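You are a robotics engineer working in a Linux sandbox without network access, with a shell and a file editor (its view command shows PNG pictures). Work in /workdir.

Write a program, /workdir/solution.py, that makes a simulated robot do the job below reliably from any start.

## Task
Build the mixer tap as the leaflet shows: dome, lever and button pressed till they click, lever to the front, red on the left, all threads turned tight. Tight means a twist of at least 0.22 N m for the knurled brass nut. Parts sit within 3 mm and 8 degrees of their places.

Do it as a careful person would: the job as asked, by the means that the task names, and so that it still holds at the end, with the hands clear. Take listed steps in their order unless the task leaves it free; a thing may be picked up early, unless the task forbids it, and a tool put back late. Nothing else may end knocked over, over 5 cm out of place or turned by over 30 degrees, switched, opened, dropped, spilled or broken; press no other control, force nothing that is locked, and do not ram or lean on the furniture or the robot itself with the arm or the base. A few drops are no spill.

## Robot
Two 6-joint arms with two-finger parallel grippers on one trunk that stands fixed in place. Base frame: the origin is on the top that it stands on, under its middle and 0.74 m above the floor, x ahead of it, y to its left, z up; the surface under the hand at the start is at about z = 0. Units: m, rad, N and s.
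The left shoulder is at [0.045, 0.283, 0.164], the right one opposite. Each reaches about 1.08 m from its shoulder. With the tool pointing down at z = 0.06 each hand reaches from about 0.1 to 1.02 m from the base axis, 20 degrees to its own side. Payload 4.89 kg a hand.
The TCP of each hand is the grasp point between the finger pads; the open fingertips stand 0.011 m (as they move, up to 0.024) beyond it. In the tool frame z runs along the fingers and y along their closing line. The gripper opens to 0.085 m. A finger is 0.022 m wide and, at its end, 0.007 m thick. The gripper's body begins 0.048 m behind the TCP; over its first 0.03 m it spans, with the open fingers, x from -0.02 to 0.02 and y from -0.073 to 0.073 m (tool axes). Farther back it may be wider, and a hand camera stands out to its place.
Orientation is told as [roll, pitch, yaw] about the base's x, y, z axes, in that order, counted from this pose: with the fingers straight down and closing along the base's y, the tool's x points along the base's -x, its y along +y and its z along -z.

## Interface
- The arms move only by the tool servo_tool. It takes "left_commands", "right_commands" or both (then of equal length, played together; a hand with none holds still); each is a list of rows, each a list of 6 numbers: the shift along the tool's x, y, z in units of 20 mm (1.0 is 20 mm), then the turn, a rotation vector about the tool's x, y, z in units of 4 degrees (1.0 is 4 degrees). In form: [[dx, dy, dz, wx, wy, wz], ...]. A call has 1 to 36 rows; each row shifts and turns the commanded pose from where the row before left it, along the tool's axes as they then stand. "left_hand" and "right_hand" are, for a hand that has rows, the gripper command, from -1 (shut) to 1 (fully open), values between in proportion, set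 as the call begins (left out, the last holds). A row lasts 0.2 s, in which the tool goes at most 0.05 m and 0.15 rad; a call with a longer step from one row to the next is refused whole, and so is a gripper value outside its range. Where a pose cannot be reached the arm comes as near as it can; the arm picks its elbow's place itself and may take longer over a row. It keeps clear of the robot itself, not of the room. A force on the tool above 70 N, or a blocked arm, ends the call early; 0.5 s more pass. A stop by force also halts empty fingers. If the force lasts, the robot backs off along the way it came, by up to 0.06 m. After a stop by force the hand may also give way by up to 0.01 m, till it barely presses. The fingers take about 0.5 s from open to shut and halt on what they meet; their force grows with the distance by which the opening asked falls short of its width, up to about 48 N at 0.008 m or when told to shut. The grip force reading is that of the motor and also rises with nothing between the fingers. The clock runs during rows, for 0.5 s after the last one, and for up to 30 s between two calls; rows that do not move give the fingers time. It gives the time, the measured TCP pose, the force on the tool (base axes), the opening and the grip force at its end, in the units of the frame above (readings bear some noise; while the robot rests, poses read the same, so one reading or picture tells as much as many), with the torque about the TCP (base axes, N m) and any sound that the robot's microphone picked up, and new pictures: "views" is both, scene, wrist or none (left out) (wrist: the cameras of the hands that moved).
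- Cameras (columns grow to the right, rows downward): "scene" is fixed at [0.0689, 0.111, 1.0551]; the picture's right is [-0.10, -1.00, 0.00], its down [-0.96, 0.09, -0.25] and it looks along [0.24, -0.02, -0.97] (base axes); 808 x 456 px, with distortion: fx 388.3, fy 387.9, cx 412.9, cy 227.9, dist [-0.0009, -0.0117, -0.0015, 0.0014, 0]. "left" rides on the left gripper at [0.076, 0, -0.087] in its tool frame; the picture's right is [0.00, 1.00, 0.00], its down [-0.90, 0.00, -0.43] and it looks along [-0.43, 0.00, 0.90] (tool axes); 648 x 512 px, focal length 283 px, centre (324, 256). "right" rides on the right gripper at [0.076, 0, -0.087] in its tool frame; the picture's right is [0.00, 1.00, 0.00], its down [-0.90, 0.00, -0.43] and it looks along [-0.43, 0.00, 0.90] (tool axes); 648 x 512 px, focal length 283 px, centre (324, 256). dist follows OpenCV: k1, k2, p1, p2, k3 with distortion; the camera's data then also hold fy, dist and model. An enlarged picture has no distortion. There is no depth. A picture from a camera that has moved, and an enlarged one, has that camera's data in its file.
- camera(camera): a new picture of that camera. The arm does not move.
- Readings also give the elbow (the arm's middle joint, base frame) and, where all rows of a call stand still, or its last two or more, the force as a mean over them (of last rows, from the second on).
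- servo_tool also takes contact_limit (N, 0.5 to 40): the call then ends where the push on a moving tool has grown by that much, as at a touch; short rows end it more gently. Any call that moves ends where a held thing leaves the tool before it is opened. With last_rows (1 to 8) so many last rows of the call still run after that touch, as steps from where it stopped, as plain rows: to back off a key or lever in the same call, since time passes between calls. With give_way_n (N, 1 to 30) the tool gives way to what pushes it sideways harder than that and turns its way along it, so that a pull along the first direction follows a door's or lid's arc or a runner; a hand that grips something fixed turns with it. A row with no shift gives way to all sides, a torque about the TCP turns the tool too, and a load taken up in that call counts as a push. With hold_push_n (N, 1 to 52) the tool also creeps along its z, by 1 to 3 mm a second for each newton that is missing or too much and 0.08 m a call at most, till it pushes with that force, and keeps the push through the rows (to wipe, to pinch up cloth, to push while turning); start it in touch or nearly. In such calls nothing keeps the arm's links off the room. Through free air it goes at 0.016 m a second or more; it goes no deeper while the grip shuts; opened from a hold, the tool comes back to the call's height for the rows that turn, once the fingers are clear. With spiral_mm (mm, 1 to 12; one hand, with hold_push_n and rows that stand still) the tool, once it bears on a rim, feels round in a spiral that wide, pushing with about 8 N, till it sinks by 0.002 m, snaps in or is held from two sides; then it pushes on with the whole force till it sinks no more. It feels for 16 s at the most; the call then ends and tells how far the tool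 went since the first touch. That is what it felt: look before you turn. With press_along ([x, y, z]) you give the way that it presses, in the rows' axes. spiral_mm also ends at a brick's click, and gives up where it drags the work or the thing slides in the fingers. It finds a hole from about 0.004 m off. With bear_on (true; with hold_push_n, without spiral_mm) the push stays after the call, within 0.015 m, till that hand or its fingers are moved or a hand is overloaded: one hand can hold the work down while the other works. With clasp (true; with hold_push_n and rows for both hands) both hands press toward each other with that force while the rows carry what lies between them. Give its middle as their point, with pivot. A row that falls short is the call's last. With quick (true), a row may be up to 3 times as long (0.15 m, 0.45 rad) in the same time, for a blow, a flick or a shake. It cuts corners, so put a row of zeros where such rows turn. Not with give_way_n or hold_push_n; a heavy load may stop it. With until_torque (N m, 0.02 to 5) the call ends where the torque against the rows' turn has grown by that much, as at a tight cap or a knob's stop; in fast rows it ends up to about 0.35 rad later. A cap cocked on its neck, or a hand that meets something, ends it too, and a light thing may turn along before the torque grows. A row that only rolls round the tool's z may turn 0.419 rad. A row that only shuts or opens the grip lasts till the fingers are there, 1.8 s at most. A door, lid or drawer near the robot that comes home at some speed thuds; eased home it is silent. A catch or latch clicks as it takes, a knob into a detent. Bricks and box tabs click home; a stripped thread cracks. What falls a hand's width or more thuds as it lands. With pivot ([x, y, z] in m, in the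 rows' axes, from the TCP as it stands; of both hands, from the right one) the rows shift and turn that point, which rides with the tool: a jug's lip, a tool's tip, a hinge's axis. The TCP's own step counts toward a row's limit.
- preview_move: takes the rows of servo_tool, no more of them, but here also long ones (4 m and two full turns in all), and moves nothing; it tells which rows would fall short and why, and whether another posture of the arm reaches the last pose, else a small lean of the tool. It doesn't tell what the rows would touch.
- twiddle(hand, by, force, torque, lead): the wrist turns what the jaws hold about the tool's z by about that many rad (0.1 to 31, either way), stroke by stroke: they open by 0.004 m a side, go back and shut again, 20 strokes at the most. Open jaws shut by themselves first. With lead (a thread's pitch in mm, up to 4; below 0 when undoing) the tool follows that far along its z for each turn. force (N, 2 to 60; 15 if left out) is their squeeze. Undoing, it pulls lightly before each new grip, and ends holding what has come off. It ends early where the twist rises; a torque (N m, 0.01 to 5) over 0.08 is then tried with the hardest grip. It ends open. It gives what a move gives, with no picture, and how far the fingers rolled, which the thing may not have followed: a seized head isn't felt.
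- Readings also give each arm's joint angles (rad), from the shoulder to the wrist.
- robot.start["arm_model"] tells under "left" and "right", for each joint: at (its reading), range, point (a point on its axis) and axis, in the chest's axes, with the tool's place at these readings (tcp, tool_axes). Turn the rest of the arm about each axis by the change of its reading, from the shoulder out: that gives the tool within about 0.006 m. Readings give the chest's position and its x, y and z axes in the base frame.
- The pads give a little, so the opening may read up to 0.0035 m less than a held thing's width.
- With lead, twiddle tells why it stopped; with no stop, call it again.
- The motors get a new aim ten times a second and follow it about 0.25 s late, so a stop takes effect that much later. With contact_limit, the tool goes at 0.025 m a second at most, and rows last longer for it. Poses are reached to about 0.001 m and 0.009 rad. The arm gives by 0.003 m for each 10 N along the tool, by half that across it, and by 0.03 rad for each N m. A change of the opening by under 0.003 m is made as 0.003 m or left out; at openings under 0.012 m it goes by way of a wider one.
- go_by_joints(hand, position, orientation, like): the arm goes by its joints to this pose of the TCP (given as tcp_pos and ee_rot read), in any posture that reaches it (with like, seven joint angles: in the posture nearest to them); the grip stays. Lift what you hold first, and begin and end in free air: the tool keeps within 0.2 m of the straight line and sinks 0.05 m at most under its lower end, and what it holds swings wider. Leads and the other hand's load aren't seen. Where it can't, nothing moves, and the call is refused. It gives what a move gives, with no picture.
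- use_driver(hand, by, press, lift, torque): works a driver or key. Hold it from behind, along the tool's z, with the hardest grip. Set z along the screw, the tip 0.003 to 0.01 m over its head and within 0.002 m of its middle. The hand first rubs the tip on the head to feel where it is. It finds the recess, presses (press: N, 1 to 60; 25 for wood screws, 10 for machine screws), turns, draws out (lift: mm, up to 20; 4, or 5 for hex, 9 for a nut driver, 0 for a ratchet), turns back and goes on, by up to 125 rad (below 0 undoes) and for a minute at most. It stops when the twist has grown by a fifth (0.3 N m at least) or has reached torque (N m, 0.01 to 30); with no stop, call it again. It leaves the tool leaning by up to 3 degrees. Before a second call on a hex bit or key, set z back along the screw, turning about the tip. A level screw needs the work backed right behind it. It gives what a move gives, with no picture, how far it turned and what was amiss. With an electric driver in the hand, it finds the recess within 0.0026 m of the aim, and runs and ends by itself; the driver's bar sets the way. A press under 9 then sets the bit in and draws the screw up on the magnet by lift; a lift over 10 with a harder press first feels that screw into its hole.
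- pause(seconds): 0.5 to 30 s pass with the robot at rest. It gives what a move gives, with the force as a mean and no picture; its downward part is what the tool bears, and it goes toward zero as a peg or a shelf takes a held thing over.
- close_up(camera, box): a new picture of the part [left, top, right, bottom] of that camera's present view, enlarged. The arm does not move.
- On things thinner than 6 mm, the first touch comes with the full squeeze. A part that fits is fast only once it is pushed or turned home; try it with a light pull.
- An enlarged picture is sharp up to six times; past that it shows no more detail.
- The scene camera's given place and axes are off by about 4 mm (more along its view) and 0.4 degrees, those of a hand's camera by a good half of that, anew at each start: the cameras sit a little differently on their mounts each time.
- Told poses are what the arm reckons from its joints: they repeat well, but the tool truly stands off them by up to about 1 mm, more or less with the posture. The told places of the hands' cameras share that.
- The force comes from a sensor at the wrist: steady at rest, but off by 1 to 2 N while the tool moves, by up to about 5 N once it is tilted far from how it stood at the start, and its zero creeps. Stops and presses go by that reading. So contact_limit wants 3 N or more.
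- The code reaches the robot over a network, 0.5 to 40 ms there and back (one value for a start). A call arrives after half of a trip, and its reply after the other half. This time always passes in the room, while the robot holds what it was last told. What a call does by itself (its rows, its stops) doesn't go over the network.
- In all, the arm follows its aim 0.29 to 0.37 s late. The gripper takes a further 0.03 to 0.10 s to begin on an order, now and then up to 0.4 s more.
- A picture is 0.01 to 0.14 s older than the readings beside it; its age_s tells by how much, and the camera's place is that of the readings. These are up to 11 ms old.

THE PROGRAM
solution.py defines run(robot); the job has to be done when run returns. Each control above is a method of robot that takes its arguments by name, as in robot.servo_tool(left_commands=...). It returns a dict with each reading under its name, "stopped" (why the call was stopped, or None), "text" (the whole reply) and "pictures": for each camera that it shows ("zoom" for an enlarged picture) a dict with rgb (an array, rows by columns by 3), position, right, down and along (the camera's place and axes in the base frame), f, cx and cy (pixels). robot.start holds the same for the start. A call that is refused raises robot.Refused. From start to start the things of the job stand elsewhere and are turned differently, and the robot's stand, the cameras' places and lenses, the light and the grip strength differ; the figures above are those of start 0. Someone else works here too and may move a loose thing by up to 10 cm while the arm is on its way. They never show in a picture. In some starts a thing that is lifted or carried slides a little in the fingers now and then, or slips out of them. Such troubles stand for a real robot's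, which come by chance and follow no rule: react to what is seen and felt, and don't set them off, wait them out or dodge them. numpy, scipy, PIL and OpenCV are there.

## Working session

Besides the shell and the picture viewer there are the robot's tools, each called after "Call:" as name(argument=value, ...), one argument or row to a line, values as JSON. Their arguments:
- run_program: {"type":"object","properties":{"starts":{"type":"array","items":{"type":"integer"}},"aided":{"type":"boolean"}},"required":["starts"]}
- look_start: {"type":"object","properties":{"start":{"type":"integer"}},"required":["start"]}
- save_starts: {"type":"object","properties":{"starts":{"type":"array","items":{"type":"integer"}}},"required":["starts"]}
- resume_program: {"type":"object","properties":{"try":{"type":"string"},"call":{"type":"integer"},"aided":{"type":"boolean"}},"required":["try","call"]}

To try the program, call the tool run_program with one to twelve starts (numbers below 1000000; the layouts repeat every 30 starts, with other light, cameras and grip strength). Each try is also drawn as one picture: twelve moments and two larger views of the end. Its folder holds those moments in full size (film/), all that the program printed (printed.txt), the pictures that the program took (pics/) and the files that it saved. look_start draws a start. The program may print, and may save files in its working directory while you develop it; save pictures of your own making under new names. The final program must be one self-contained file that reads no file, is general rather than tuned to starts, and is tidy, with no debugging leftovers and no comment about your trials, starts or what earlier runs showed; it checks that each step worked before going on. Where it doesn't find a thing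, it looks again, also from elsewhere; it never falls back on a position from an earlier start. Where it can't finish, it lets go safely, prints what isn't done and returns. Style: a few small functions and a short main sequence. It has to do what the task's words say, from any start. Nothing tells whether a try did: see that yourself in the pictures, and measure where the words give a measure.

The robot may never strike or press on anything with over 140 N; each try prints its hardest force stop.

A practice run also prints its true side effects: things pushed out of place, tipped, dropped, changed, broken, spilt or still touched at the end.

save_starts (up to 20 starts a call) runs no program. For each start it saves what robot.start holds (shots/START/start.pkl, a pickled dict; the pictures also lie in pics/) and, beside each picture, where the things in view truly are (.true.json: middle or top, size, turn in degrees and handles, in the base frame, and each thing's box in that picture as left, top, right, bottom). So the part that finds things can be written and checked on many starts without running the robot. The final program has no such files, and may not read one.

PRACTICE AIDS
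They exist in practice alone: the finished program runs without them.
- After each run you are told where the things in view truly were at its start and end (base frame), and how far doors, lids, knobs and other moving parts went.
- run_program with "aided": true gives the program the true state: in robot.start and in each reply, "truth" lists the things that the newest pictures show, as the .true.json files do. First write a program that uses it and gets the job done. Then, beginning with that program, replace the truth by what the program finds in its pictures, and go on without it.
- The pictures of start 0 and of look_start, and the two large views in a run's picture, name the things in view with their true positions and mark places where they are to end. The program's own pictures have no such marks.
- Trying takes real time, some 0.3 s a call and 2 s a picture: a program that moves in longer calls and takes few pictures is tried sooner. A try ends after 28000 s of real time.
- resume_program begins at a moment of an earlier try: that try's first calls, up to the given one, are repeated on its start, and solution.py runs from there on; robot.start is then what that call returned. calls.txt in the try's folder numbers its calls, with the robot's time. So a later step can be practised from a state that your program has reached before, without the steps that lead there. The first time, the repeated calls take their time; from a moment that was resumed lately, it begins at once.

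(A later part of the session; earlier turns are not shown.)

View /tmp/m.png

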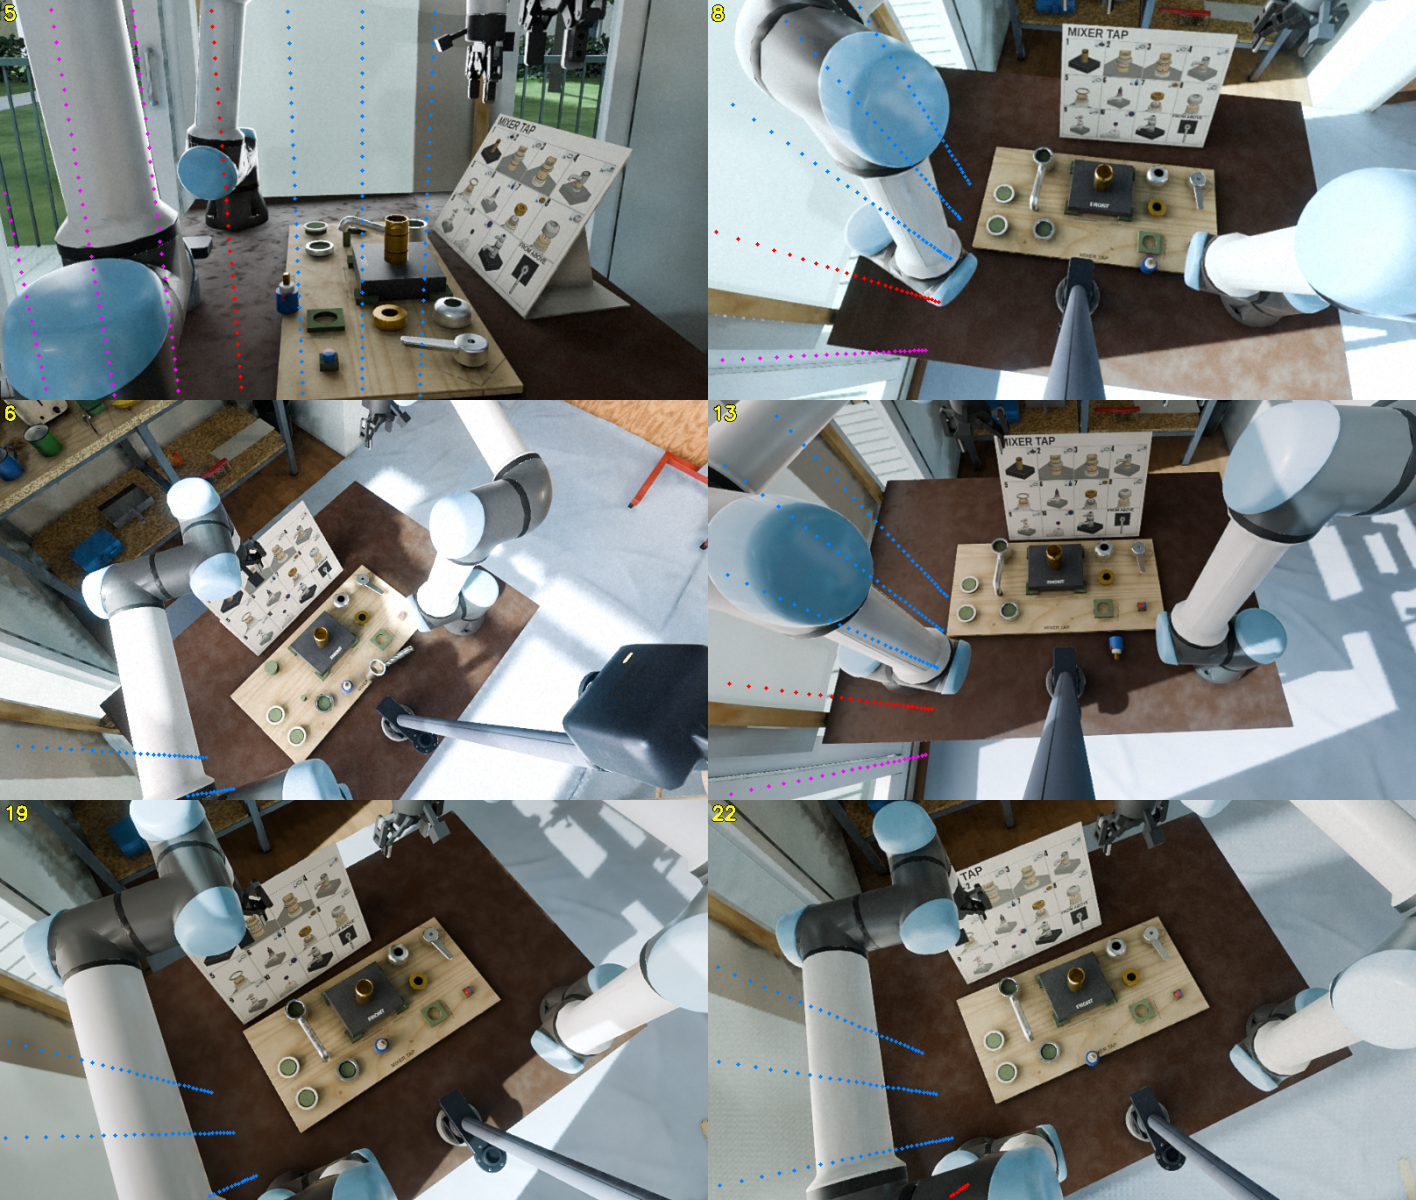

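```bash
cd /workdir; ls; wc -l src/*.py dev/*; cat src/a_geometry.py src/b_kit.py
```

```text
__pycache__
dev
pics
runs
shots
solution.py
src
start0
tab.py
  161 src/a_geometry.py
   75 src/b_kit.py
  169 src/c_vision.py
  186 src/d_arm.py
  109 src/e_bench.py
   95 src/f_plan.py
  415 src/g_job.py
    1 dev/H.pkl
  108 dev/addon.py
   40 dev/eng.py
    5 dev/fk.py
   22 dev/g1.py
   20 dev/g2.py
   15 dev/g3.py
   13 dev/geo_m.py
   12 dev/land.py
   79 dev/lib0.py
   41 dev/meas.py
   34 dev/meas2.py
   16 dev/meas3.py
   11 dev/meas4.py
    5 dev/mk.sh
   11 dev/mont.py
   14 dev/off.py
   15 dev/resume.py
   33 dev/rs.py
    3 dev/sum.sh
   16 dev/t1.py
   16 dev/x_holders.py
    2 dev/x_setup.py
 1742 total
"""Builds the mixer tap of the leaflet.

Every part is a small 3-D model whose edges are fitted to the hand cameras' pictures: on the bench,
in the fingers and on the tap. One loop per part looks at its state and does the next thing: find it,
pick it up, pass it to the other hand if it lies the wrong way, put it on, press or screw it home.
"""
import itertools
from dataclasses import dataclass

import cv2
import numpy as np
from scipy.optimize import least_squares
from scipy.spatial import cKDTree
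from scipy.spatial.transform import Rotation

MM, DEG = 0.001, np.pi / 180
X, Y, Z = np.eye(3)


class Trouble(Exception):
    """A step did not work out."""


# ---------------------------------------------------------------- poses (4 x 4 matrices)

def pose(position=(0, 0, 0), axes=np.eye(3)):
    T = np.eye(4)
    T[:3, :3], T[:3, 3] = axes, position
    return T


def turn(vector):
    return Rotation.from_rotvec(vector).as_matrix()


def turn_of(T):
    return Rotation.from_matrix(T[:3, :3]).as_rotvec()


def shift(x=0, y=0, z=0):
    """A shift given in mm."""
    return pose(np.array([x, y, z]) * MM)


def spin(axis, degrees):
    return pose(axes=turn(axis * degrees * DEG))


def inv(T):
    return pose(-T[:3, 3] @ T[:3, :3], T[:3, :3].T)


def apply(T, points):
    return np.asarray(points) @ T[:3, :3].T + T[:3, 3]


def unit(v):
    return v / (np.linalg.norm(v, axis=-1, keepdims=True) + 1e-12)


def angle(a, b):
    return np.degrees(np.arccos(np.clip(unit(a) @ unit(b), -1, 1)))


def apart(A, B):
    return np.linalg.norm(A[:3, 3] - B[:3, 3])


DOWN = spin(Y, 180)


# ---------------------------------------------------------------- shapes (given in mm)

def lathe(*profile, n=40, arc=(0, 360), at=(0, 0)):
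    """Rings of a turned body; the profile (radius, height) runs up the outside."""
    a = np.linspace(*arc, n + 1) * DEG
    return np.array([np.c_[at[0] + r * np.cos(a), at[1] + r * np.sin(a), np.full(n + 1, z)] for r, z in profile])


def capped(rings):
    ends = rings[[0, -1], :-1].mean(1, keepdims=True) + 0 * rings[0]
    return np.array([ends[0], *rings, ends[1]])


def bar(*sections):
    """Rings of a bar along x, through sections (x, y range, z range)."""
    return capped(np.array([[(x, y[j], z[k]) for j, k in ((1, 0), (1, 1), (0, 1), (0, 0), (1, 0))]
                            for x, y, z in sections], float))


def block(x, y, z):
    return bar((x[0], y, z), (x[1], y, z))


def pipe(radius, *path):
    """Rings of a pipe along a path of (x, z) points."""
    path = np.array([(x, 0, z) for x, z in path], float)
    a = np.linspace(0, 360, 21)[:, None] * DEG
    return capped(np.array([p + radius * (np.cos(a) * Y + np.sin(a) * np.cross(t, Y))
                            for p, t in zip(path, unit(np.gradient(path, axis=0)))]))


def spaced(count):
    """For runs of count[i] samples: the run of each sample, and its number in that run."""
    run = np.repeat(np.arange(len(count)), count)
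    return run, np.arange(len(run)) - (np.cumsum(count) - count)[run]


def surface_points(quads, step):
    """Points at most step apart all over the quads."""
    sides = np.linalg.norm(quads - np.roll(quads, -1, 1), axis=2)
    n = np.maximum(np.ceil(np.maximum(sides[:, :2], sides[:, 2:]) / step), 1).astype(int)
    i, k = spaced((n + 1).prod(1))
    u, v = (np.c_[k % (n[i, 0] + 1), k // (n[i, 0] + 1)] / n[i]).T[..., None]
    a, b, c, d = quads[i].transpose(1, 0, 2)
    points = (1 - v) * (a + u * (b - a)) + v * (d + u * (c - d))
    return points[np.unique(np.round(points / (step / 4)), axis=0, return_index=True)[1]]


class Shape:
    """A rigid thing's surface, with samples of its edges, of its coloured faces and of all of it."""

    def __init__(self, *plain, step=3, **coloured):
        quads, edges = {}, []
        for colour, pieces in [(None, plain), *coloured.items()]:
            for g in (rings * MM for rings in pieces):
                q = np.stack([g[:-1, :-1], g[:-1, 1:], g[1:, 1:], g[1:, :-1]], 2)
                n = unit(np.cross(q[:, :, 2] - q[:, :, 0], q[:, :, 3] - q[:, :, 1]))
                round_edges = np.stack([q[:, :, 0], q[:, :, 1], n, np.roll(n, 1, 0)], 2)
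                edges.append(round_edges[0 if np.allclose(g[0], g[-1]) else 1:].reshape(-1, 4, 3))
                edges.append(np.stack([q[:, :, 0], q[:, :, 3], n, np.roll(n, 1, 1)], 2).reshape(-1, 4, 3))
                quads.setdefault(colour, []).extend(q.reshape(-1, 4, 3))
        faces, edges = np.concatenate(list(quads.values())), np.concatenate(edges)
        self.triangles = np.concatenate([faces[:, [0, 1, 2]], faces[:, [0, 2, 3]]])
        self.cloud = surface_points(faces, min(step + 1, 8) * MM)
        self.spots = {colour: np.mean(quads[colour], axis=1) for colour in coloured}
        span = edges[:, 1] - edges[:, 0]
        length = np.linalg.norm(span, axis=1)
        count = np.ceil(length / (step * MM) - 1e-6).astype(int)
        i, k = spaced(count)
        self.points, self.tangents = edges[i, 0] + ((k + 0.5) / count[i])[:, None] * span[i], unit(span[i])
        self.normals, self.lengths = edges[i, 2:], length[i] / count[i]
        self.sharp = (self.normals[:, 0] * self.normals[:, 1]).sum(1) < 0.85
        self.middle = self.points.mean(0)


def hidden(points, eye, things):
    """Which points lie behind any of the things, each a (shape, pose), as seen from eye."""
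    if not len(points):
        return np.zeros(0, bool)
    rays = points - eye - 0.6 * MM * unit(points - eye)
    ahead, *sides = np.linalg.svd(rays.mean(0)[None])[2]
    ahead, sides = ahead * np.sign(rays.mean(0) @ ahead), np.r_[sides, -np.array(sides)]
    walls = (rays @ sides.T / (rays @ ahead)[:, None]).max(0)[:, None] * ahead - sides
    t = np.concatenate([apply(T, shape.triangles.reshape(-1, 3)) for shape, T in things]) - eye
    t = t.reshape(-1, 3, 3)[(t @ walls.T > 0).reshape(-1, 3, 4).any(1).all(1)]
    normals = np.cross(np.roll(t, -1, 1), np.roll(t, -2, 1))
    volume = (normals[:, 0] * t[:, 0]).sum(1)
    front = volume < -1e-14
    weights = (normals[front] / volume[front, None, None]).astype(np.float32) @ rays.T.astype(np.float32)
    return ((weights.min(1) > 0) & (weights.sum(1) > 1)).any(0)


# ---------------------------------------------------------------- the kit (mm, degrees)
# A part's frame has its origin at the foot of its axis; built in, z is up and -x is the front.
# The board's frame lies on the table, under the tap's axis.

@dataclass(eq=False)
class Part:
    name: str
    shape: Shape
    home: tuple                 # its holder on the board
    entry: float                # height of its foot as it first meets the tap
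    seat: float                 # ... and when it is home
    top: tuple                  # opening of the fingertips that press it home, and the height they press at
    grips: tuple                # (height, width, how far the fingertips go past it, yaws); the first is for building
    rests: tuple = ((0, 0), (180, 0))           # ways it can lie: turns about its x and its y
    keyed: bool = False         # goes on one way round only
    rolls: int = 1              # turns about its axis that look much alike
    clicks: bool = False
    mate: str = 'column'        # what it is aimed at


PLATE = block((-70, 70), (-80, 80), (15, 53))
SLAB = block((-195, 105), (-310, 310), (0, 15))
BOARD = Shape(SLAB, PLATE, step=8)
COLUMN = Shape(lathe((0, 53), (21, 53), (21, 128), (20, 129), (18.7, 129), (17.85, 128), (17.85, 95), (0, 95)))
HOLDERS = Shape(*(lathe((0, 15), (r, 15), (r, z), (0, z), n=16, at=at) for r, z, at in (
    (26, 21, (-130, 135)), (18, 25, (-130, 135)), (23, 29, (-45, 255)), (23, 29, (-135, 255)), (20, 31, (67, 165)),
    (7, 46, (-82, 165)), (24, 19, (-35, -150)), (26, 19, (60, -150)), (20, 21, (55, -255)))),
    block((-143, -117), (-258, -232), (15, 27)), block((-156, -104), (-161, -109), (15, 27)),
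    *(block(x, y, (15, 27)) for x in ((-80, -45), (45, 80)) for y in ((-90, -55), (55, 90))), step=5)
LEAFLET = Shape(bar((0, (-210, 210), (0, 3)), (130, (-210, 210), (258, 265))), step=10)
GLIDE_RING = Shape(lathe((22.2, 0), (26.4, 0), (27, 0.6), (27, 3.4), (26.4, 4), (22.2, 4), (21.1, 2.9), (21.1, 1.1),
                         (22.2, 0)))
HALF_BUTTON = (0, 0), (4.8, 0), (4.8, 5.3), (9, 5.3), (9, 12.4), (7.8, 14), (0, 14)
ON_EDGE = (0, 0), (180, 0), (90, 0)
ALL_ROUND = range(0, 360, 15)

PARTS = [
    Part('base ring', Shape(lathe((22.2, 0), (29, 0), (29, 7.4), (27, 10), (22.2, 10), (21.2, 9), (21.2, 1), (22.2, 0))),
         home=(-130, 135, 21), entry=129, seat=53, top=(46, 10), grips=((4, 58, 6, ALL_ROUND),)),
    Part('lower glide ring', GLIDE_RING, home=(-45, 255, 27), entry=129, seat=63, top=(46, 4), grips=((2, 54, 5, ALL_ROUND),),
         rests=((0, 0),)),
    Part('spout', Shape(lathe((22.5, 0), (26.3, 0), (27, 0.7), (27, 43.3), (26.3, 44), (22.5, 44), (21.2, 42.7),
                              (21.2, 1.3), (22.5, 0)),
                        pipe(10, (-24, 22), (-40, 22), (-46, 23.3), (-132, 56.3), (-140, 57.5), (-146, 54.5),
                             (-149, 48), (-149, 31))),
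         home=(67, 165, 15), entry=129, seat=67, top=(46, 44), grips=((38, 54, 5, (90, 270)), (6, 54, 5, (90, 270))),
         rests=((0, 0), (0, -12), (0, -23), (90, 0), (-90, 0), (180, -12)), keyed=True),
    Part('upper glide ring', GLIDE_RING, home=(-135, 255, 27), entry=129, seat=111, top=(46, 4), grips=((2, 54, 5, ALL_ROUND),),
         rests=((0, 0),)),
    Part('cartridge', Shape(lathe((12, 33), (12, 43), (11, 44), (0, 44)),
                            lathe((6.36, 43), (6.36, 60.7), (4.7, 62), (0, 62), n=4, arc=(45, 405)),
                            blue=[lathe((0, 0), (16.5, 0), (17.5, 1), (17.5, 34), (12, 34), (0, 34))],
                            red=[block((-20.5, -17.4), (-2.4, 2.4), (27, 34))]),
         home=(-130, -135, 15), entry=129, seat=95, top=(0, 62), grips=((54, 9, 8, (0, 90, 180, 270)), (14, 35, 13, ALL_ROUND)),
         rests=((0, 0), (90, 0)), keyed=True, rolls=8),
    Part('nut', Shape(lathe((21.5, 0), (24, 0), (24.7, 1), (24.7, 13.8), (24, 15), (12.65, 15), (12.65, 12),
                            (20.5, 12), (20.5, 1), (21.5, 0))),
         home=(-35, -150, 19), entry=129, seat=117.5, top=(34, 15), grips=((7.5, 49.5, 6, ALL_ROUND),), rests=ON_EDGE),
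    Part('dome', Shape(lathe((26, 0), (28.5, 0), (28.5, 15.5), (27.2, 19), (25, 22), (20, 24.8), (13.4, 25.4),
                             (13.4, 23.4), (22, 22), (26, 15), (26, 0))),
         home=(60, -150, 19), entry=132.5, seat=116.5, top=(28, 25), grips=((8, 57, 6.5, ALL_ROUND),), rests=ON_EDGE,
         clicks=True, mate='nut'),
    Part('lever', Shape(lathe((0, 0), (20.5, 0), (21.9, 1.3), (21.9, 20.5), (21.3, 22.4), (19.2, 24), (5.1, 24),
                              (5.1, 18), (0, 18)),
                        bar((-93, (-8, 8), (27.3, 33)), (-15, (-10.5, 10.5), (12, 19)))),
         home=(55, -255, 21), entry=157, seat=145, top=(0, 24), 
         grips=((12, 44, 7, (0, 180, 20, -20, 160, 200, 40, -40, 140, 220)),),
         rests=((0, 0), (0, -18), (180, 8), (90, 0), (-90, 0)), keyed=True, clicks=True, mate='cartridge'),
    Part('button', Shape(red=[lathe(*HALF_BUTTON, n=12, arc=(0, 180))], blue=[lathe(*HALF_BUTTON, n=12, arc=(180, 360))],
                         step=1.5),
         home=(-130, -245, 22), entry=169, seat=164, top=(0, 14), grips=((9, 18, 2.5, ALL_ROUND),), rests=ON_EDGE,
         keyed=True, rolls=8, clicks=True, mate='lever'),
]
```

```bash
cd /workdir; cat src/c_vision.py src/d_arm.py
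```

```text
# ---------------------------------------------------------------- seeing

class View:
    """A picture, the pose of its camera (x right, y down, z ahead), the hand in front of it, and its edges."""

    def __init__(self, picture, camera, hand):
        self.camera, self.eye, self.hand = camera, camera[:3, 3], hand
        self.f, self.centre = picture['f'], np.array([picture['cx'], picture['cy']]) - 0.5
        self.rgb, self.fields = picture['rgb'], {}
        self.size = np.array(self.rgb.shape[1::-1])
        smooth = cv2.GaussianBlur(np.log(self.rgb.astype(np.float32) + 25), (0, 0), 0.9)
        self.gx, self.gy = (cv2.Sobel(smooth, cv2.CV_32F, *d) / 8 for d in ((1, 0), (0, 1)))
        xx, yy, xy = ((a * b).sum(2) for a, b in ((self.gx, self.gx), (self.gy, self.gy), (self.gx, self.gy)))
        slope, doubled = np.sqrt(xx + yy), np.arctan2(2 * xy, xx - yy)
        self.grain = 2 * np.median(slope[self.rgb.any(2)]) + 0.008
        across = [(1000 * slope * f(doubled / 2)).astype(np.int16) for f in (np.cos, np.sin)]
        ridge = cv2.Canny(*across, 500 * self.grain, 800 * self.grain, L2gradient=True) > 0
        self.lines = np.dstack([np.cos(doubled), np.sin(doubled)]) * (ridge * slope / (slope + self.grain))[..., None]
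        r, g, b = cv2.split(cv2.GaussianBlur(self.rgb.astype(np.float32) + 8, (0, 0), 1.0))
        self.colours = dict(blue=np.clip((b - np.maximum(r, 0.8 * g)) / b * 4 - 0.8, 0, 1),
                            red=np.clip((r - np.maximum(g, b)) / r * 5 - 1.4, 0, 1))

    def project(self, points):
        local = (points - self.eye) @ self.camera[:3, :3]
        return self.centre + self.f * local[..., :2] / np.maximum(local[..., 2:], MM)

    def shows(self, points):
        return (np.abs(self.project(points) - self.size / 2) < self.size / 2 - 4).all(-1)

    def across(self, points, tangents):
        """Pixels of edge points and the directions across the edges there."""
        at = self.project(points)
        return at, unit(self.project(points + 1e-4 * tangents) - at)[..., ::-1] * (1, -1)

    def field(self, blur):
        """Edge directions (as doubled angles), spread over blur pixels."""
        blur = 1.5 ** max(0, round(np.log(blur) / np.log(1.5)))
        if blur not in self.fields:
            field = cv2.GaussianBlur(self.lines, (0, 0), blur) * np.float32(2.5 * blur)
            self.fields[blur] = field / np.maximum(1, np.linalg.norm(field, axis=2, keepdims=True))
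        return self.fields[blur]

    def nearest_edges(self, at, normals, reach):
        """Offset along each normal to the likeliest edge, and the belief in it."""
        s = np.linspace(-reach, reach, 25)
        line = at[:, None] + s[:, None] * normals[:, None]
        gx, gy = sample(self.gx, line), sample(self.gy, line)
        u, v = normals.T[:, :, None, None]
        g, aslant = np.linalg.norm(gx * u + gy * v, axis=2), np.linalg.norm(gx * v - gy * u, axis=2)
        before, g, after = g[:, :-2], g[:, 1:-1], g[:, 2:]
        s = s[1:-1] + (s[1] - s[0]) * np.clip((after - before) / (4 * g - 2 * before - 2 * after + 1e-9), -1, 1)
        belief = ((g > before) & (g >= after) & (g > 1.5 * aslant[:, 1:-1])) * g * g / (g * g + self.grain ** 2)
        belief = belief * np.exp(-2 * (s / reach) ** 2)
        pick = np.arange(len(at)), belief.argmax(1)
        return s[pick], belief[pick]


def sample(image, pixels):
    return cv2.remap(image, pixels.astype(np.float32), None, cv2.INTER_LINEAR)


def doubled_angle(normals):
    return np.stack([normals[..., 0] ** 2 - normals[..., 1] ** 2, 2 * normals[..., 0] * normals[..., 1]], -1)


class Outline:
    """The edges and colour spots of a shape that a view shows when the shape stands about at T."""

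    def __init__(self, shape, T, view, others=()):
        def in_sight(points):
            keep = view.shows(points)
            keep[keep] = ~hidden(points[keep], view.eye, [(shape, T), *view.hand, *others])
            return keep

        eye = apply(inv(T), view.eye)
        facing = np.einsum('nij,nj->ni', shape.normals, eye - shape.points) > 0
        i = np.flatnonzero((facing[:, 0] != facing[:, 1]) | (shape.sharp & facing[:, 0]))
        i = i[in_sight(apply(T, shape.points[i]))]
        self.view, self.points, self.tangents = view, shape.points[i], shape.tangents[i]
        self.lengths = shape.lengths[i] * np.linalg.norm(np.cross(unit(eye - self.points), self.tangents), axis=1)
        spots = {colour: p[in_sight(apply(T, p))] for colour, p in shape.spots.items()}
        self.spots = {colour: p[::1 + len(p) // 16] for colour, p in spots.items() if len(p)}
        self.scale = view.f / np.linalg.norm(shape.middle - eye)

    def evenly(self, count):
        i = np.searchsorted(np.cumsum(self.lengths), np.linspace(0, self.lengths.sum(), count, endpoint=False))
        return self.points[i], self.tangents[i]

    def colour_scores(self, poses):
        score = np.zeros(len(poses))
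        for colour, spots in self.spots.items():
            at = self.view.project(spots @ poses[:, :3, :3].transpose(0, 2, 1) + poses[:, None, :3, 3])
            score += 0.2 * (sample(self.view.colours[colour], at).mean(1) - 0.5)
        return score

    def scores(self, poses, blur):
        """How well the picture bears out each of many poses, with a tolerance of blur metres."""
        points, tangents = (p @ poses[:, :3, :3].transpose(0, 2, 1) for p in self.evenly(120))
        at, normals = self.view.across(points + poses[:, None, :3, 3], tangents)
        field = sample(self.view.field(blur * self.scale), at)
        return (field * doubled_angle(normals)).sum(2).mean(1) + self.colour_scores(poses)

    def equations(self, T, pivot, reach):
        """Linear equations for the nudge that brings the edges onto those of the picture."""
        view, points = self.view, apply(T, self.points)
        at, n = view.across(points, self.tangents @ T[:3, :3].T)
        offset, belief = view.nearest_edges(at, n, reach)
        depth = (points - view.eye) @ view.camera[:3, 2:3]
        g = np.c_[n * view.f, -(n * (at - view.centre)).sum(1)] @ view.camera[:3, :3].T / depth
        return np.c_[g, np.cross(self.points - pivot, g @ T[:3, :3])], offset, belief * self.lengths


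def nudged(T, deltas, pivot):
    """T shifted by each of deltas[:, :3] and turned by deltas[:, 3:] about its own axes through pivot."""
    poses = np.tile(T, (len(deltas), 1, 1))
    poses[:, :3, :3] = T[:3, :3] @ turn(deltas[:, 3:])
    poses[:, :3, 3] = apply(T, pivot) + deltas[:, :3] - poses[:, :3, :3] @ pivot
    return poses


def polish(outlines, T, guess, pivot, spread, reaches):
    """Pulls T onto the pictures' edges; gives the pose and how well they bear it out."""
    for reach in reaches:
        J, offset, weight = map(np.concatenate, zip(*(o.equations(T, pivot, reach) for o in outlines)))
        J, whole = J * spread, sum(o.lengths.sum() for o in outlines)
        so_far = np.r_[apply(T, pivot) - apply(guess, pivot), turn_of(inv(guess) @ T)] / spread
        pull = J.T * weight * 150 / whole
        T = nudged(T, spread * np.linalg.solve(pull @ J + np.eye(6), pull @ offset - so_far)[None], pivot)[0]
    return T, weight.sum() / whole + np.mean([o.colour_scores(T[None]) for o in outlines])


def fit(shape, guess, views, spread, others=(), effort=1):
    """The pose near guess that the views bear out best, and how well (about 0 to 1).

    spread: how far guess may be off along x, y and z (mm), in tilt and about the shape's axis (degrees)."""
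    def outlines_at(T):
        return [o for o in (Outline(shape, T, view, others) for view in views) if len(o.points) > 12]

    spread = np.maximum(np.array(spread)[[0, 1, 2, 3, 3, 4]], 0.01) * np.repeat([MM, DEG], 3)
    blur = 0.1 * max(spread[:3].max(), spread[3:].max() * shape.points.std(0).max())
    random, kept, T = np.random.default_rng(effort), np.zeros((1, 6)), guess
    for width, count in zip(np.geomspace(1, 0.1, 2 + effort), itertools.chain([3000 * effort], itertools.repeat(1000))):
        outlines = outlines_at(T)
        if not outlines:
            return guess, 0.0
        deltas = np.r_[kept, kept[np.arange(count) % len(kept)] + random.uniform(-width, width, (count, 6)) * spread]
        poses = nudged(guess, deltas, shape.middle)
        order = np.argsort(-sum(o.scores(poses, blur * width) for o in outlines))
        kept, T = deltas[order[:12]], poses[order[0]]
    T, _ = best(polish(outlines, poses[i], guess, shape.middle, spread, (6, 4, 3)) for i in order[:9:4])
    outlines = outlines_at(T)
    return polish(outlines, T, guess, shape.middle, spread, (4, 3, 3, 3)) if outlines else (guess, 0.0)


def best(results):
    return max(results, key=lambda result: result[1])


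def fit_part(part, guess, views, spread, others=(), effort=1):
    """Like fit, but also tries the turns of the part that look much alike."""
    T, quality = fit(part.shape, guess, views, spread, others, effort)
    if part.rolls > 1:
        rolled = best(fit(part.shape, T @ spin(Z, 360 * k / part.rolls), views, (1, 1, 1, 2, 200 / part.rolls), others)
                      for k in range(part.rolls))
        if rolled[1] > quality + 0.03:
            return rolled
    return T, quality


# ---------------------------------------------------------------- hands and arms

def tip(width):
    """How far the fingertips stand beyond the TCP at an opening (both mm)."""
    return np.interp(width, (18, 35, 54, 58, 85), (24.5, 23.5, 20.5, 19.7, 11))


def hand_boxes(width):
    """Boxes (x, y and z ranges in the tool frame, mm) round a hand: fingers, body, camera."""
    half, end = width / 2, tip(width)
    finger = [((-11, 11), (half, half + 7.5), (end - 38, end)),
              ((-11, 11), (half, half + 12), (end - 38, end - 18)),
              ((-18, 18), (half - 3, half + 24), (-44, end - 38)),
              ((-20, 20), (half + 24, min(half + 45, 74)), (-45, end - 55))]
    return np.array([*finger, *((x, (-y[1], -y[0]), z) for x, y, z in finger),
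                     ((-20, 20), (-74, 74), (-90, -44)), ((-62, 40), (-45, 45), (-145, -78)),
                     ((40, 100), (-25, 25), (-120, -72))])


def hand_shape(width, boxes=slice(None)):
    return Shape(*(block(*box) for box in hand_boxes(width)[boxes]), step=5)


def hand_hits(points, tool, width, margin):
    """Whether any of the points comes within margin (mm) of the hand; the very tips may come closer."""
    boxes = hand_boxes(width) + (-margin, margin)
    boxes[[0, 4], 2, 1] -= 0.7 * margin
    local = apply(inv(tool), points) / MM
    local = local[((local > boxes[:, :, 0].min(0)) & (local < boxes[:, :, 1].max(0))).all(1), None]
    return ((local > boxes[:, :, 0]) & (local < boxes[:, :, 1])).all(2).any()


def swing_and_yaw(tool):
    """A tool's attitude as a yaw about the vertical, then a swing away from straight down."""
    swing = unit(np.cross(tool[:3, 2], Z)) * angle(tool[:3, 2], -Z) * DEG
    return np.r_[swing, turn_of(pose(axes=turn(-swing)) @ tool @ DOWN)[2]]


def line(start, goal, step=45, eased=True, long_way=False):
    """Poses at most step (mm) apart from start to goal; the hand rolls the short or the long way round."""
    a, change = swing_and_yaw(start), swing_and_yaw(goal) - swing_and_yaw(start)
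    change[3] = (change[3] + np.pi) % (2 * np.pi) - np.pi
    change[3] -= long_way * np.sign(change[3]) * 2 * np.pi
    rows = max(apart(start, goal) / (step * MM), (np.linalg.norm(change[:3]) + abs(change[3])) / 0.14)
    shares = np.linspace(0, 1, 2 + int(rows * (1.5 if eased else 1)))[1:]
    shares = shares * shares * (3 - 2 * shares) if eased else shares
    return [pose(start[:3, 3] + s * (goal - start)[:3, 3], turn((a + s * change)[:3]) @ turn((a + s * change)[3] * Z))
            @ DOWN for s in shares]


def rows_along(poses):
    steps = (inv(a) @ b for a, b in zip(poses, poses[1:]))
    return [np.r_[T[:3, 3] / 0.02, turn_of(T) / (4 * DEG)].tolist() for T in steps]


def camera_of(picture):
    axes = np.array([picture[k] for k in ('right', 'down', 'along')]).T
    return pose(picture['position'], Rotation.from_matrix(axes).as_matrix())


class Arm:
    """One arm: its readings, its moves and its camera."""

    def __init__(self, robot, side):
        self.robot, self.side, self.sign = robot, side, 1 if side == 'left' else -1
        self.part = self.held = self.width = None       # what it holds, that part's pose in the hand, its width
        self.aim, self.clicked = np.eye(4), False
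        self.note(robot.start)
        self.lens = robot.start['pictures'][side]
        self.mount = inv(self.tool) @ camera_of(self.lens)
        self.model = {k: np.array(v) for k, v in robot.start['arm_model'][side].items()}
        self.chest = pose(robot.start['chest position'], np.array(robot.start['chest axes']).T)
        self.base = apply(self.chest, self.model['point'][0])

    def note(self, reply):
        """Takes in the readings; aim follows the commanded pose, which is steadier than one reading."""
        def read(name):
            return np.array(reply[f'{self.side}_{name}'])

        self.tool = pose(read('tcp_pos'), Rotation.from_euler('xyz', read('ee_rot')).as_matrix()) @ DOWN
        self.opening, self.joints, self.force = read('opening') / MM, read('joint angles'), read('wrist_force')
        self.clicked |= 'snap' in reply['text']
        off = inv(self.aim) @ self.tool
        share = 0.3 if apart(self.aim, self.tool) < MM and np.linalg.norm(turn_of(off)) < 0.01 else 1
        self.aim = self.aim @ pose(share * off[:3, 3], turn(share * turn_of(off)))
        return reply

    def follow(self, poses, width=None, **options):
        """Plays the poses; gives why the move was stopped, if it was."""
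        if width is not None:
            options[self.side + '_hand'] = float(np.clip(width / 42.5 - 1, -1, 1))
        for i in range(0, len(poses), 36):
            options[self.side + '_commands'] = rows_along([self.aim, *poses[i:i + 36]])
            self.aim = poses[i:i + 36][-1]
            stopped = self.note(self.robot.servo_tool(**options))['stopped']
            if self.part and self.opening < self.width - 5:
                self.let_go()
                raise Trouble('it slipped out of the fingers')
            if stopped:
                return stopped

    def go(self, poses, width=None):
        """A move through free air."""
        stopped = self.follow(poses, width)
        if stopped or apart(self.tool, poses[-1]) > 6 * MM:
            raise Trouble(f'the {self.side} arm did not get there ({stopped})')

    def withdraw(self, height):
        """Goes straight up by height (mm), out of any touch."""
        goal = shift(z=height) @ self.aim
        if self.follow(line(self.aim, goal, step=15)) or apart(self.tool, goal) > 3 * MM:
            self.go(line(self.aim, goal))

    def feel(self, goal, limit, step=4):
        """A slow straight move that ends at a touch of limit newtons; gives whether it did."""
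        return bool(self.follow(line(self.aim, goal, step, eased=False), contact_limit=limit))

    def push(self, newtons, rows=6, **options):
        """Pushes straight down."""
        self.follow([self.aim] * rows, hold_push_n=newtons, press_along=(-Z @ self.tool[:3, :3]).tolist(), **options)

    def grip(self, width):
        self.follow([self.aim], width)

    def let_go(self):
        self.part = None
        self.grip(self.width + 8)

    def ease_off(self, unloaded):
        """Backs off by as much as the arm gives, so that it won't lurch when the fingers open."""
        self.follow([shift(z=0.3 * max(0, self.force[2] - unloaded[2] - 2)) @ self.aim])

    def picture(self, points, border=8):
        """An enlarged picture of the points and border (mm) round them."""
        local = apply(inv(self.tool @ self.mount), points)
        f, depth = self.lens['f'], np.maximum(local[:, 2:], 0.02)
        pixels = (self.lens['cx'], self.lens['cy']) + f * local[:, :2] / depth
        border = f * border * MM / depth.mean()
        size = np.array(self.lens['rgb'].shape[1::-1])
        low = np.clip(pixels.min(0) - border, 0, size - 30)
        return self.zoom(*low, *np.clip(pixels.max(0) + border, low + 30, size))

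    def zoom(self, *box):
        return self.robot.close_up(camera=self.side, box=[int(v) for v in box])['pictures']['zoom']

    def view(self, picture, tool=None):
        """A picture just taken, as a view in the frame where the hand stands at tool (else the base frame)."""
        tool = self.tool if tool is None else tool
        return View(picture, tool @ self.mount, [(hand_shape(self.opening, slice(9)), tool)])

    def chain(self, joints):
        """The joints' places and axes, and the tool's pose, at these angles."""
        T, places, axes = self.chest, [], []
        for point, axis, R in zip(self.model['point'], self.model['axis'],
                                  turn(self.model['axis'] * (joints - self.model['at'])[:, None])):
            places.append(apply(T, point))
            axes.append(T[:3, :3] @ axis)
            T = T @ pose(point - R @ point, R)
        return np.array(places), np.array(axes), T @ pose(self.model['tcp'], self.model['tool_axes'].T)

    def track(self, poses, joints):
        """Follows the poses on the arm's model: the last angles and points along the links, or None."""
        links = []
        for goal in poses:
            for _ in range(8):
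                places, axes, T = self.chain(joints)
                error = np.r_[goal[:3, 3] - T[:3, 3], turn_of(goal @ inv(T))]
                if np.abs(error).max() < 0.003:
                    break
                J = np.c_[np.cross(axes, T[:3, 3] - places), axes].T
                joints = joints + J.T @ np.linalg.solve(J @ J.T + 1e-3 * np.eye(6), error)
            low, high = self.model['range'].T
            if np.abs(error).max() > 0.003 or ((joints < low + 0.06) | (joints > high - 0.06))[high > low].any():
                return None
            links.append(np.linspace(places[3:-1], places[4:], 6).reshape(-1, 3))
        return joints, np.concatenate(links)

    def can_follow(self, poses):
        """Asks the robot, which also knows its own body, whether the poses are in reach."""
        poses = [self.aim, *poses[::-1][::1 + len(poses) // 36][::-1]]
        try:
            return 'every row is in reach' in self.robot.preview_move(**{self.side + '_commands': rows_along(poses)})['text']
        except self.robot.Refused:
            return False
```

```bash
cd /workdir; cat src/e_bench.py src/f_plan.py
```

```text
# ---------------------------------------------------------------- the bench: where things are

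SEEN = 0.42     # the least quality of a fit that counts as having seen a thing


class Bench:
    """The poses of the board, the leaflet and the parts, as last seen."""

    def __init__(self, board, leaflet):
        self.board, self.leaflet, self.places = board, leaflet, {}

    def things(self, but=None):
        return [(BOARD, self.board), (COLUMN, self.board), (HOLDERS, self.board), (LEAFLET, self.leaflet),
                *((part.shape, T) for part, T in self.places.items() if part is not but)]

    def floor(self, points):
        """Height of the table, the board or the tap's plate under each point."""
        local, height = apply(inv(self.board), points)[:, :2] / MM, np.zeros(len(points))
        for slab in (SLAB, PLATE):
            low, high = slab.min((0, 1)), slab.max((0, 1))
            height[((local > low[:2]) & (local < high[:2])).all(1)] = high[2] * MM
        return height

    def on_tap(self, part, T):
        """Whether a part at T sits on the tap, be it home or not."""
        local = inv(self.board) @ T
        return (np.hypot(*local[:2, 3]) < 3 * MM and angle(local[:3, 2], Z) < 10
                and part.seat - 4 < local[2, 3] / MM < part.entry - 1)


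def overhead(views):
    """The table as from straight above, 1 mm a pixel, pieced from views with the same eye."""
    eye, left, top, height = views[0].eye, -0.15, 0.7, 0.03
    x, y = np.meshgrid(np.arange(left, 0.85, MM), np.arange(top, -top, -MM))
    ground, rgb = np.dstack([x, y, 0 * x + height]), np.zeros((*x.shape, 3), np.uint8)
    for view in views:
        shown = view.shows(ground)
        rgb[shown] = sample(view.rgb, view.project(ground))[shown]
    return View(dict(rgb=rgb, f=(eye[2] - height) / MM, cx=(eye[0] - left) / MM + 0.5, cy=(top - eye[1]) / MM + 0.5),
                pose(eye, np.diag([1, -1, -1])), views[0].hand)


def attitudes(part):
    """The ways that a part may lie, turned in steps that move its ends by some 8 mm."""
    for x, y in part.rests:
        round_from_above = x % 180 == 0 and np.ptp(part.shape.points[:, 0]) < 0.06
        steps = 1 if round_from_above else int(max(24, np.ptp(part.shape.points, axis=0).max() / 0.0026))
        for k in range(steps):
            yield spin(Z, 360 * k / steps) @ spin(Y, y) @ spin(X, x)


def sightings(part, view, floor, low, high):
    """Slides the part's outlines over an overhead view, between the corners low and high: (pose, score) of the peaks."""
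    cell, pad, layers = 0.003, 40, {}
    x, y = np.meshgrid(*(np.arange(a - pad * cell, b + pad * cell, cell) for a, b in zip(low, high)), indexing='ij')
    images = dict(zip('cs', cv2.split(view.field(2.5))), **view.colours)

    def layer(name, point):
        i, j, level = np.round(point / (cell, cell, 0.005)).astype(int) + (pad, pad, 0)
        if (name, level) not in layers:
            layers[name, level] = sample(images[name], view.project(np.dstack([x, y, 0 * x + level * 0.005])))
        return layers[name, level][i:len(x) - 2 * pad + i, j:x.shape[1] - 2 * pad + j]

    for T in attitudes(part):
        T = pose((*-apply(T, part.shape.middle)[:2], floor - apply(T, part.shape.cloud)[:, 2].min())) @ T
        outline = Outline(part.shape, pose(view.eye * (1, 1, 0)) @ T, view)
        points, tangents = outline.evenly(60)
        score = 0
        for point, (c, s) in zip(apply(T, points), doubled_angle(unit((tangents @ T[:3, :3].T)[:, 1::-1])).tolist()):
            score += (c * layer('c', point) + s * layer('s', point)) / 60
        for colour, spots in outline.spots.items():
            score += 0.2 * sum(layer(colour, spot) for spot in apply(T, spots)) / len(spots)
        peaks = np.argwhere(score == cv2.dilate(score, np.ones((9, 9))))
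        for i, j in peaks[np.argsort(-score[tuple(peaks.T)])[:12]]:
            yield pose((x[i + pad, j + pad], y[i + pad, j + pad], 0)) @ T, score[i, j]


def search(part, bench, views):
    """Looks for a part all over the table in overhead views; gives its pose and the quality."""
    def is_free(T):
        middle = apply(T, part.shape.middle)
        behind = apply(inv(bench.leaflet), middle)
        return not (behind[0] > 0 and abs(behind[1]) < 0.21) and all(
            np.linalg.norm(middle - apply(U, other.shape.middle)) > 0.02
            for other, U in bench.places.items() if other is not part)

    def laid_down(T, eye):
        for _ in range(2):
            points, ray = apply(T, part.shape.cloud), apply(T, part.shape.middle) - eye
            T = pose(ray / ray[2] * (bench.floor(points) - points[:, 2]).max()) @ T
        return T

    guesses, tap = [], bench.board[:2, 3]
    for top in views:
        found = [*sightings(part, top, 0.008, (-0.03, -0.56), (0.72, 0.56)), *sightings(part, top, 0.053, tap - 0.08, tap + 0.08)]
        kept = []
        for T, _ in sorted(found, key=lambda sighting: -sighting[1]):
            T = laid_down(T, top.eye)
            if is_free(T) and all(np.abs(apply(T, part.shape.points[::20]) - apply(U, part.shape.points[::20])).max() > 0.015
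                                  for U in kept):
                kept.append(T)
            if len(kept) == 8:
                break
        guesses += kept
    others = bench.things(but=part)
    T, _ = best(fit(part.shape, T, views, (7, 7, 7, 12, 12 * part.keyed), others) for T in guesses)
    return fit_part(part, T, views, (3, 3, 3, 6, 6 * part.keyed), others, effort=2)


# ---------------------------------------------------------------- planning

STANDOFF = shift(z=-70)     # from a grasp back to where the hand looks before it


@dataclass
class Grasp:
    tool: np.ndarray        # in the part's frame
    width: float
    opening: float
    for_building: bool
    cost: float


def grasps(part):
    """For each way to close on the part, its variants: the deepest and widest first."""
    for k, (height, width, depth, yaws) in enumerate(part.grips):
        for yaw, lean in itertools.product(yaws, range(-168, 181, 12)):
            for_building = k == 0 and abs(lean) <= 36
            T = shift(z=height) @ spin(Z, yaw) @ spin(Y, lean) @ DOWN
            aside = np.clip(lean / 4, -6, 6) * for_building
            yield [Grasp(T @ shift(aside, 0, depth - less - tip(width)), width, width + slack, for_building,
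                         4 * less + 12 - slack + 0.5 * abs(lean) * for_building)
                   for less, slack in itertools.product((0, 1.5, 3, 4.5), (12, 6)) if less < depth + abs(aside) / 3]


class Space:
    """What an arm has to keep clear of: the bench's things and the other hand."""

    def __init__(self, bench, but=None, hands=()):
        self.bench = bench
        self.points = np.concatenate([apply(T, shape.cloud) for shape, T in (*bench.things(but), *hands)])
        self.tree = cKDTree(self.points)

    def near(self, points, margin):
        return points[:, 2].min() < margin or np.isfinite(self.tree.query(points, distance_upper_bound=margin)[0]).any()

    def blocks(self, tool, width, margin, load=None):
        """Whether the hand, or its load (points in the tool frame), comes within margin (mm) of anything."""
        corners = apply(tool, np.concatenate([list(itertools.product(*box)) for box in hand_boxes(width)]) * MM)
        return ((corners[:, 2] < self.bench.floor(corners) + 0.3 * margin * MM).any()
                or hand_hits(self.points, tool, width, margin)
                or load is not None and self.near(apply(tool, load), margin * MM))

    def reach(self, arm, poses, joints):
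        """The joint angles after the poses, if the arm's links stay clear."""
        tracked = arm.track(poses, joints)
        return tracked[0] if tracked and not self.near(tracked[1], 0.065) else None

    def route(self, arm, start, joints, goal, width, load=None):
        """Up, across and down, no higher than need be: the poses and the last joint angles, or None."""
        for height in max(start[2, 3], goal[2, 3]) + np.arange(0, 0.3, 0.025):
            a, b = (pose((*T[:2, 3], height), T[:3, :3]) for T in (start, goal))
            up, down = line(start, a), line(b, goal)
            for long_way in (False, True):
                across = line(a, b, long_way=long_way)
                last = self.reach(arm, up + across + down, joints)
                if last is None:
                    continue
                if any(self.blocks(T, width, 12, load) for T in across):
                    break
                return None if any(self.blocks(T, width, 2, load) for T in down) else (up + across + down, last)


def awkwardness(arm, tool):
    """How unwelcome a pose is to an arm; endless where its wrist would come too near its own base."""
    wrist = apply(tool, (0, 0, -0.242)) - arm.base
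    if np.hypot(*wrist[:2]) < 0.22:
        return np.inf
    roll = np.degrees(swing_and_yaw(tool)[3]) + 40 * arm.sign
    return angle(tool[:3, 2], -Z) + 0.1 * abs((roll + 180) % 360 - 180) + 150 * max(0, -arm.sign * tool[1, 3])


def fits_round(part, grasp):
    """Whether the open and the shut hand touch the part with nothing but the pads."""
    cloud = part.shape.cloud
    return not (hand_hits(cloud, grasp.tool, grasp.opening, 1) or hand_hits(cloud, grasp.tool, grasp.width + 2, 0))


def can_take(space, part, T, grasp):
    tool = T @ grasp.tool
    return (not space.blocks(tool, grasp.width, 2) and fits_round(part, grasp)
            and not any(space.blocks(tool @ shift(z=-back), grasp.opening, 2) for back in (0, 15, 30, 50, 70)))


def seat_tools(arm, part, board, held):
    """The hand's poses with the held part home, the handiest first."""
    tools = [board @ shift(z=part.seat) @ spin(Z, yaw) @ inv(held) for yaw in ((0,) if part.keyed else range(0, 360, 30))]
    return sorted(tools, key=lambda tool: awkwardness(arm, tool) + 10 * np.linalg.norm(turn_of(tool @ inv(arm.aim))))


def load_of(part, held):
    return apply(held, part.shape.cloud[::3])
```

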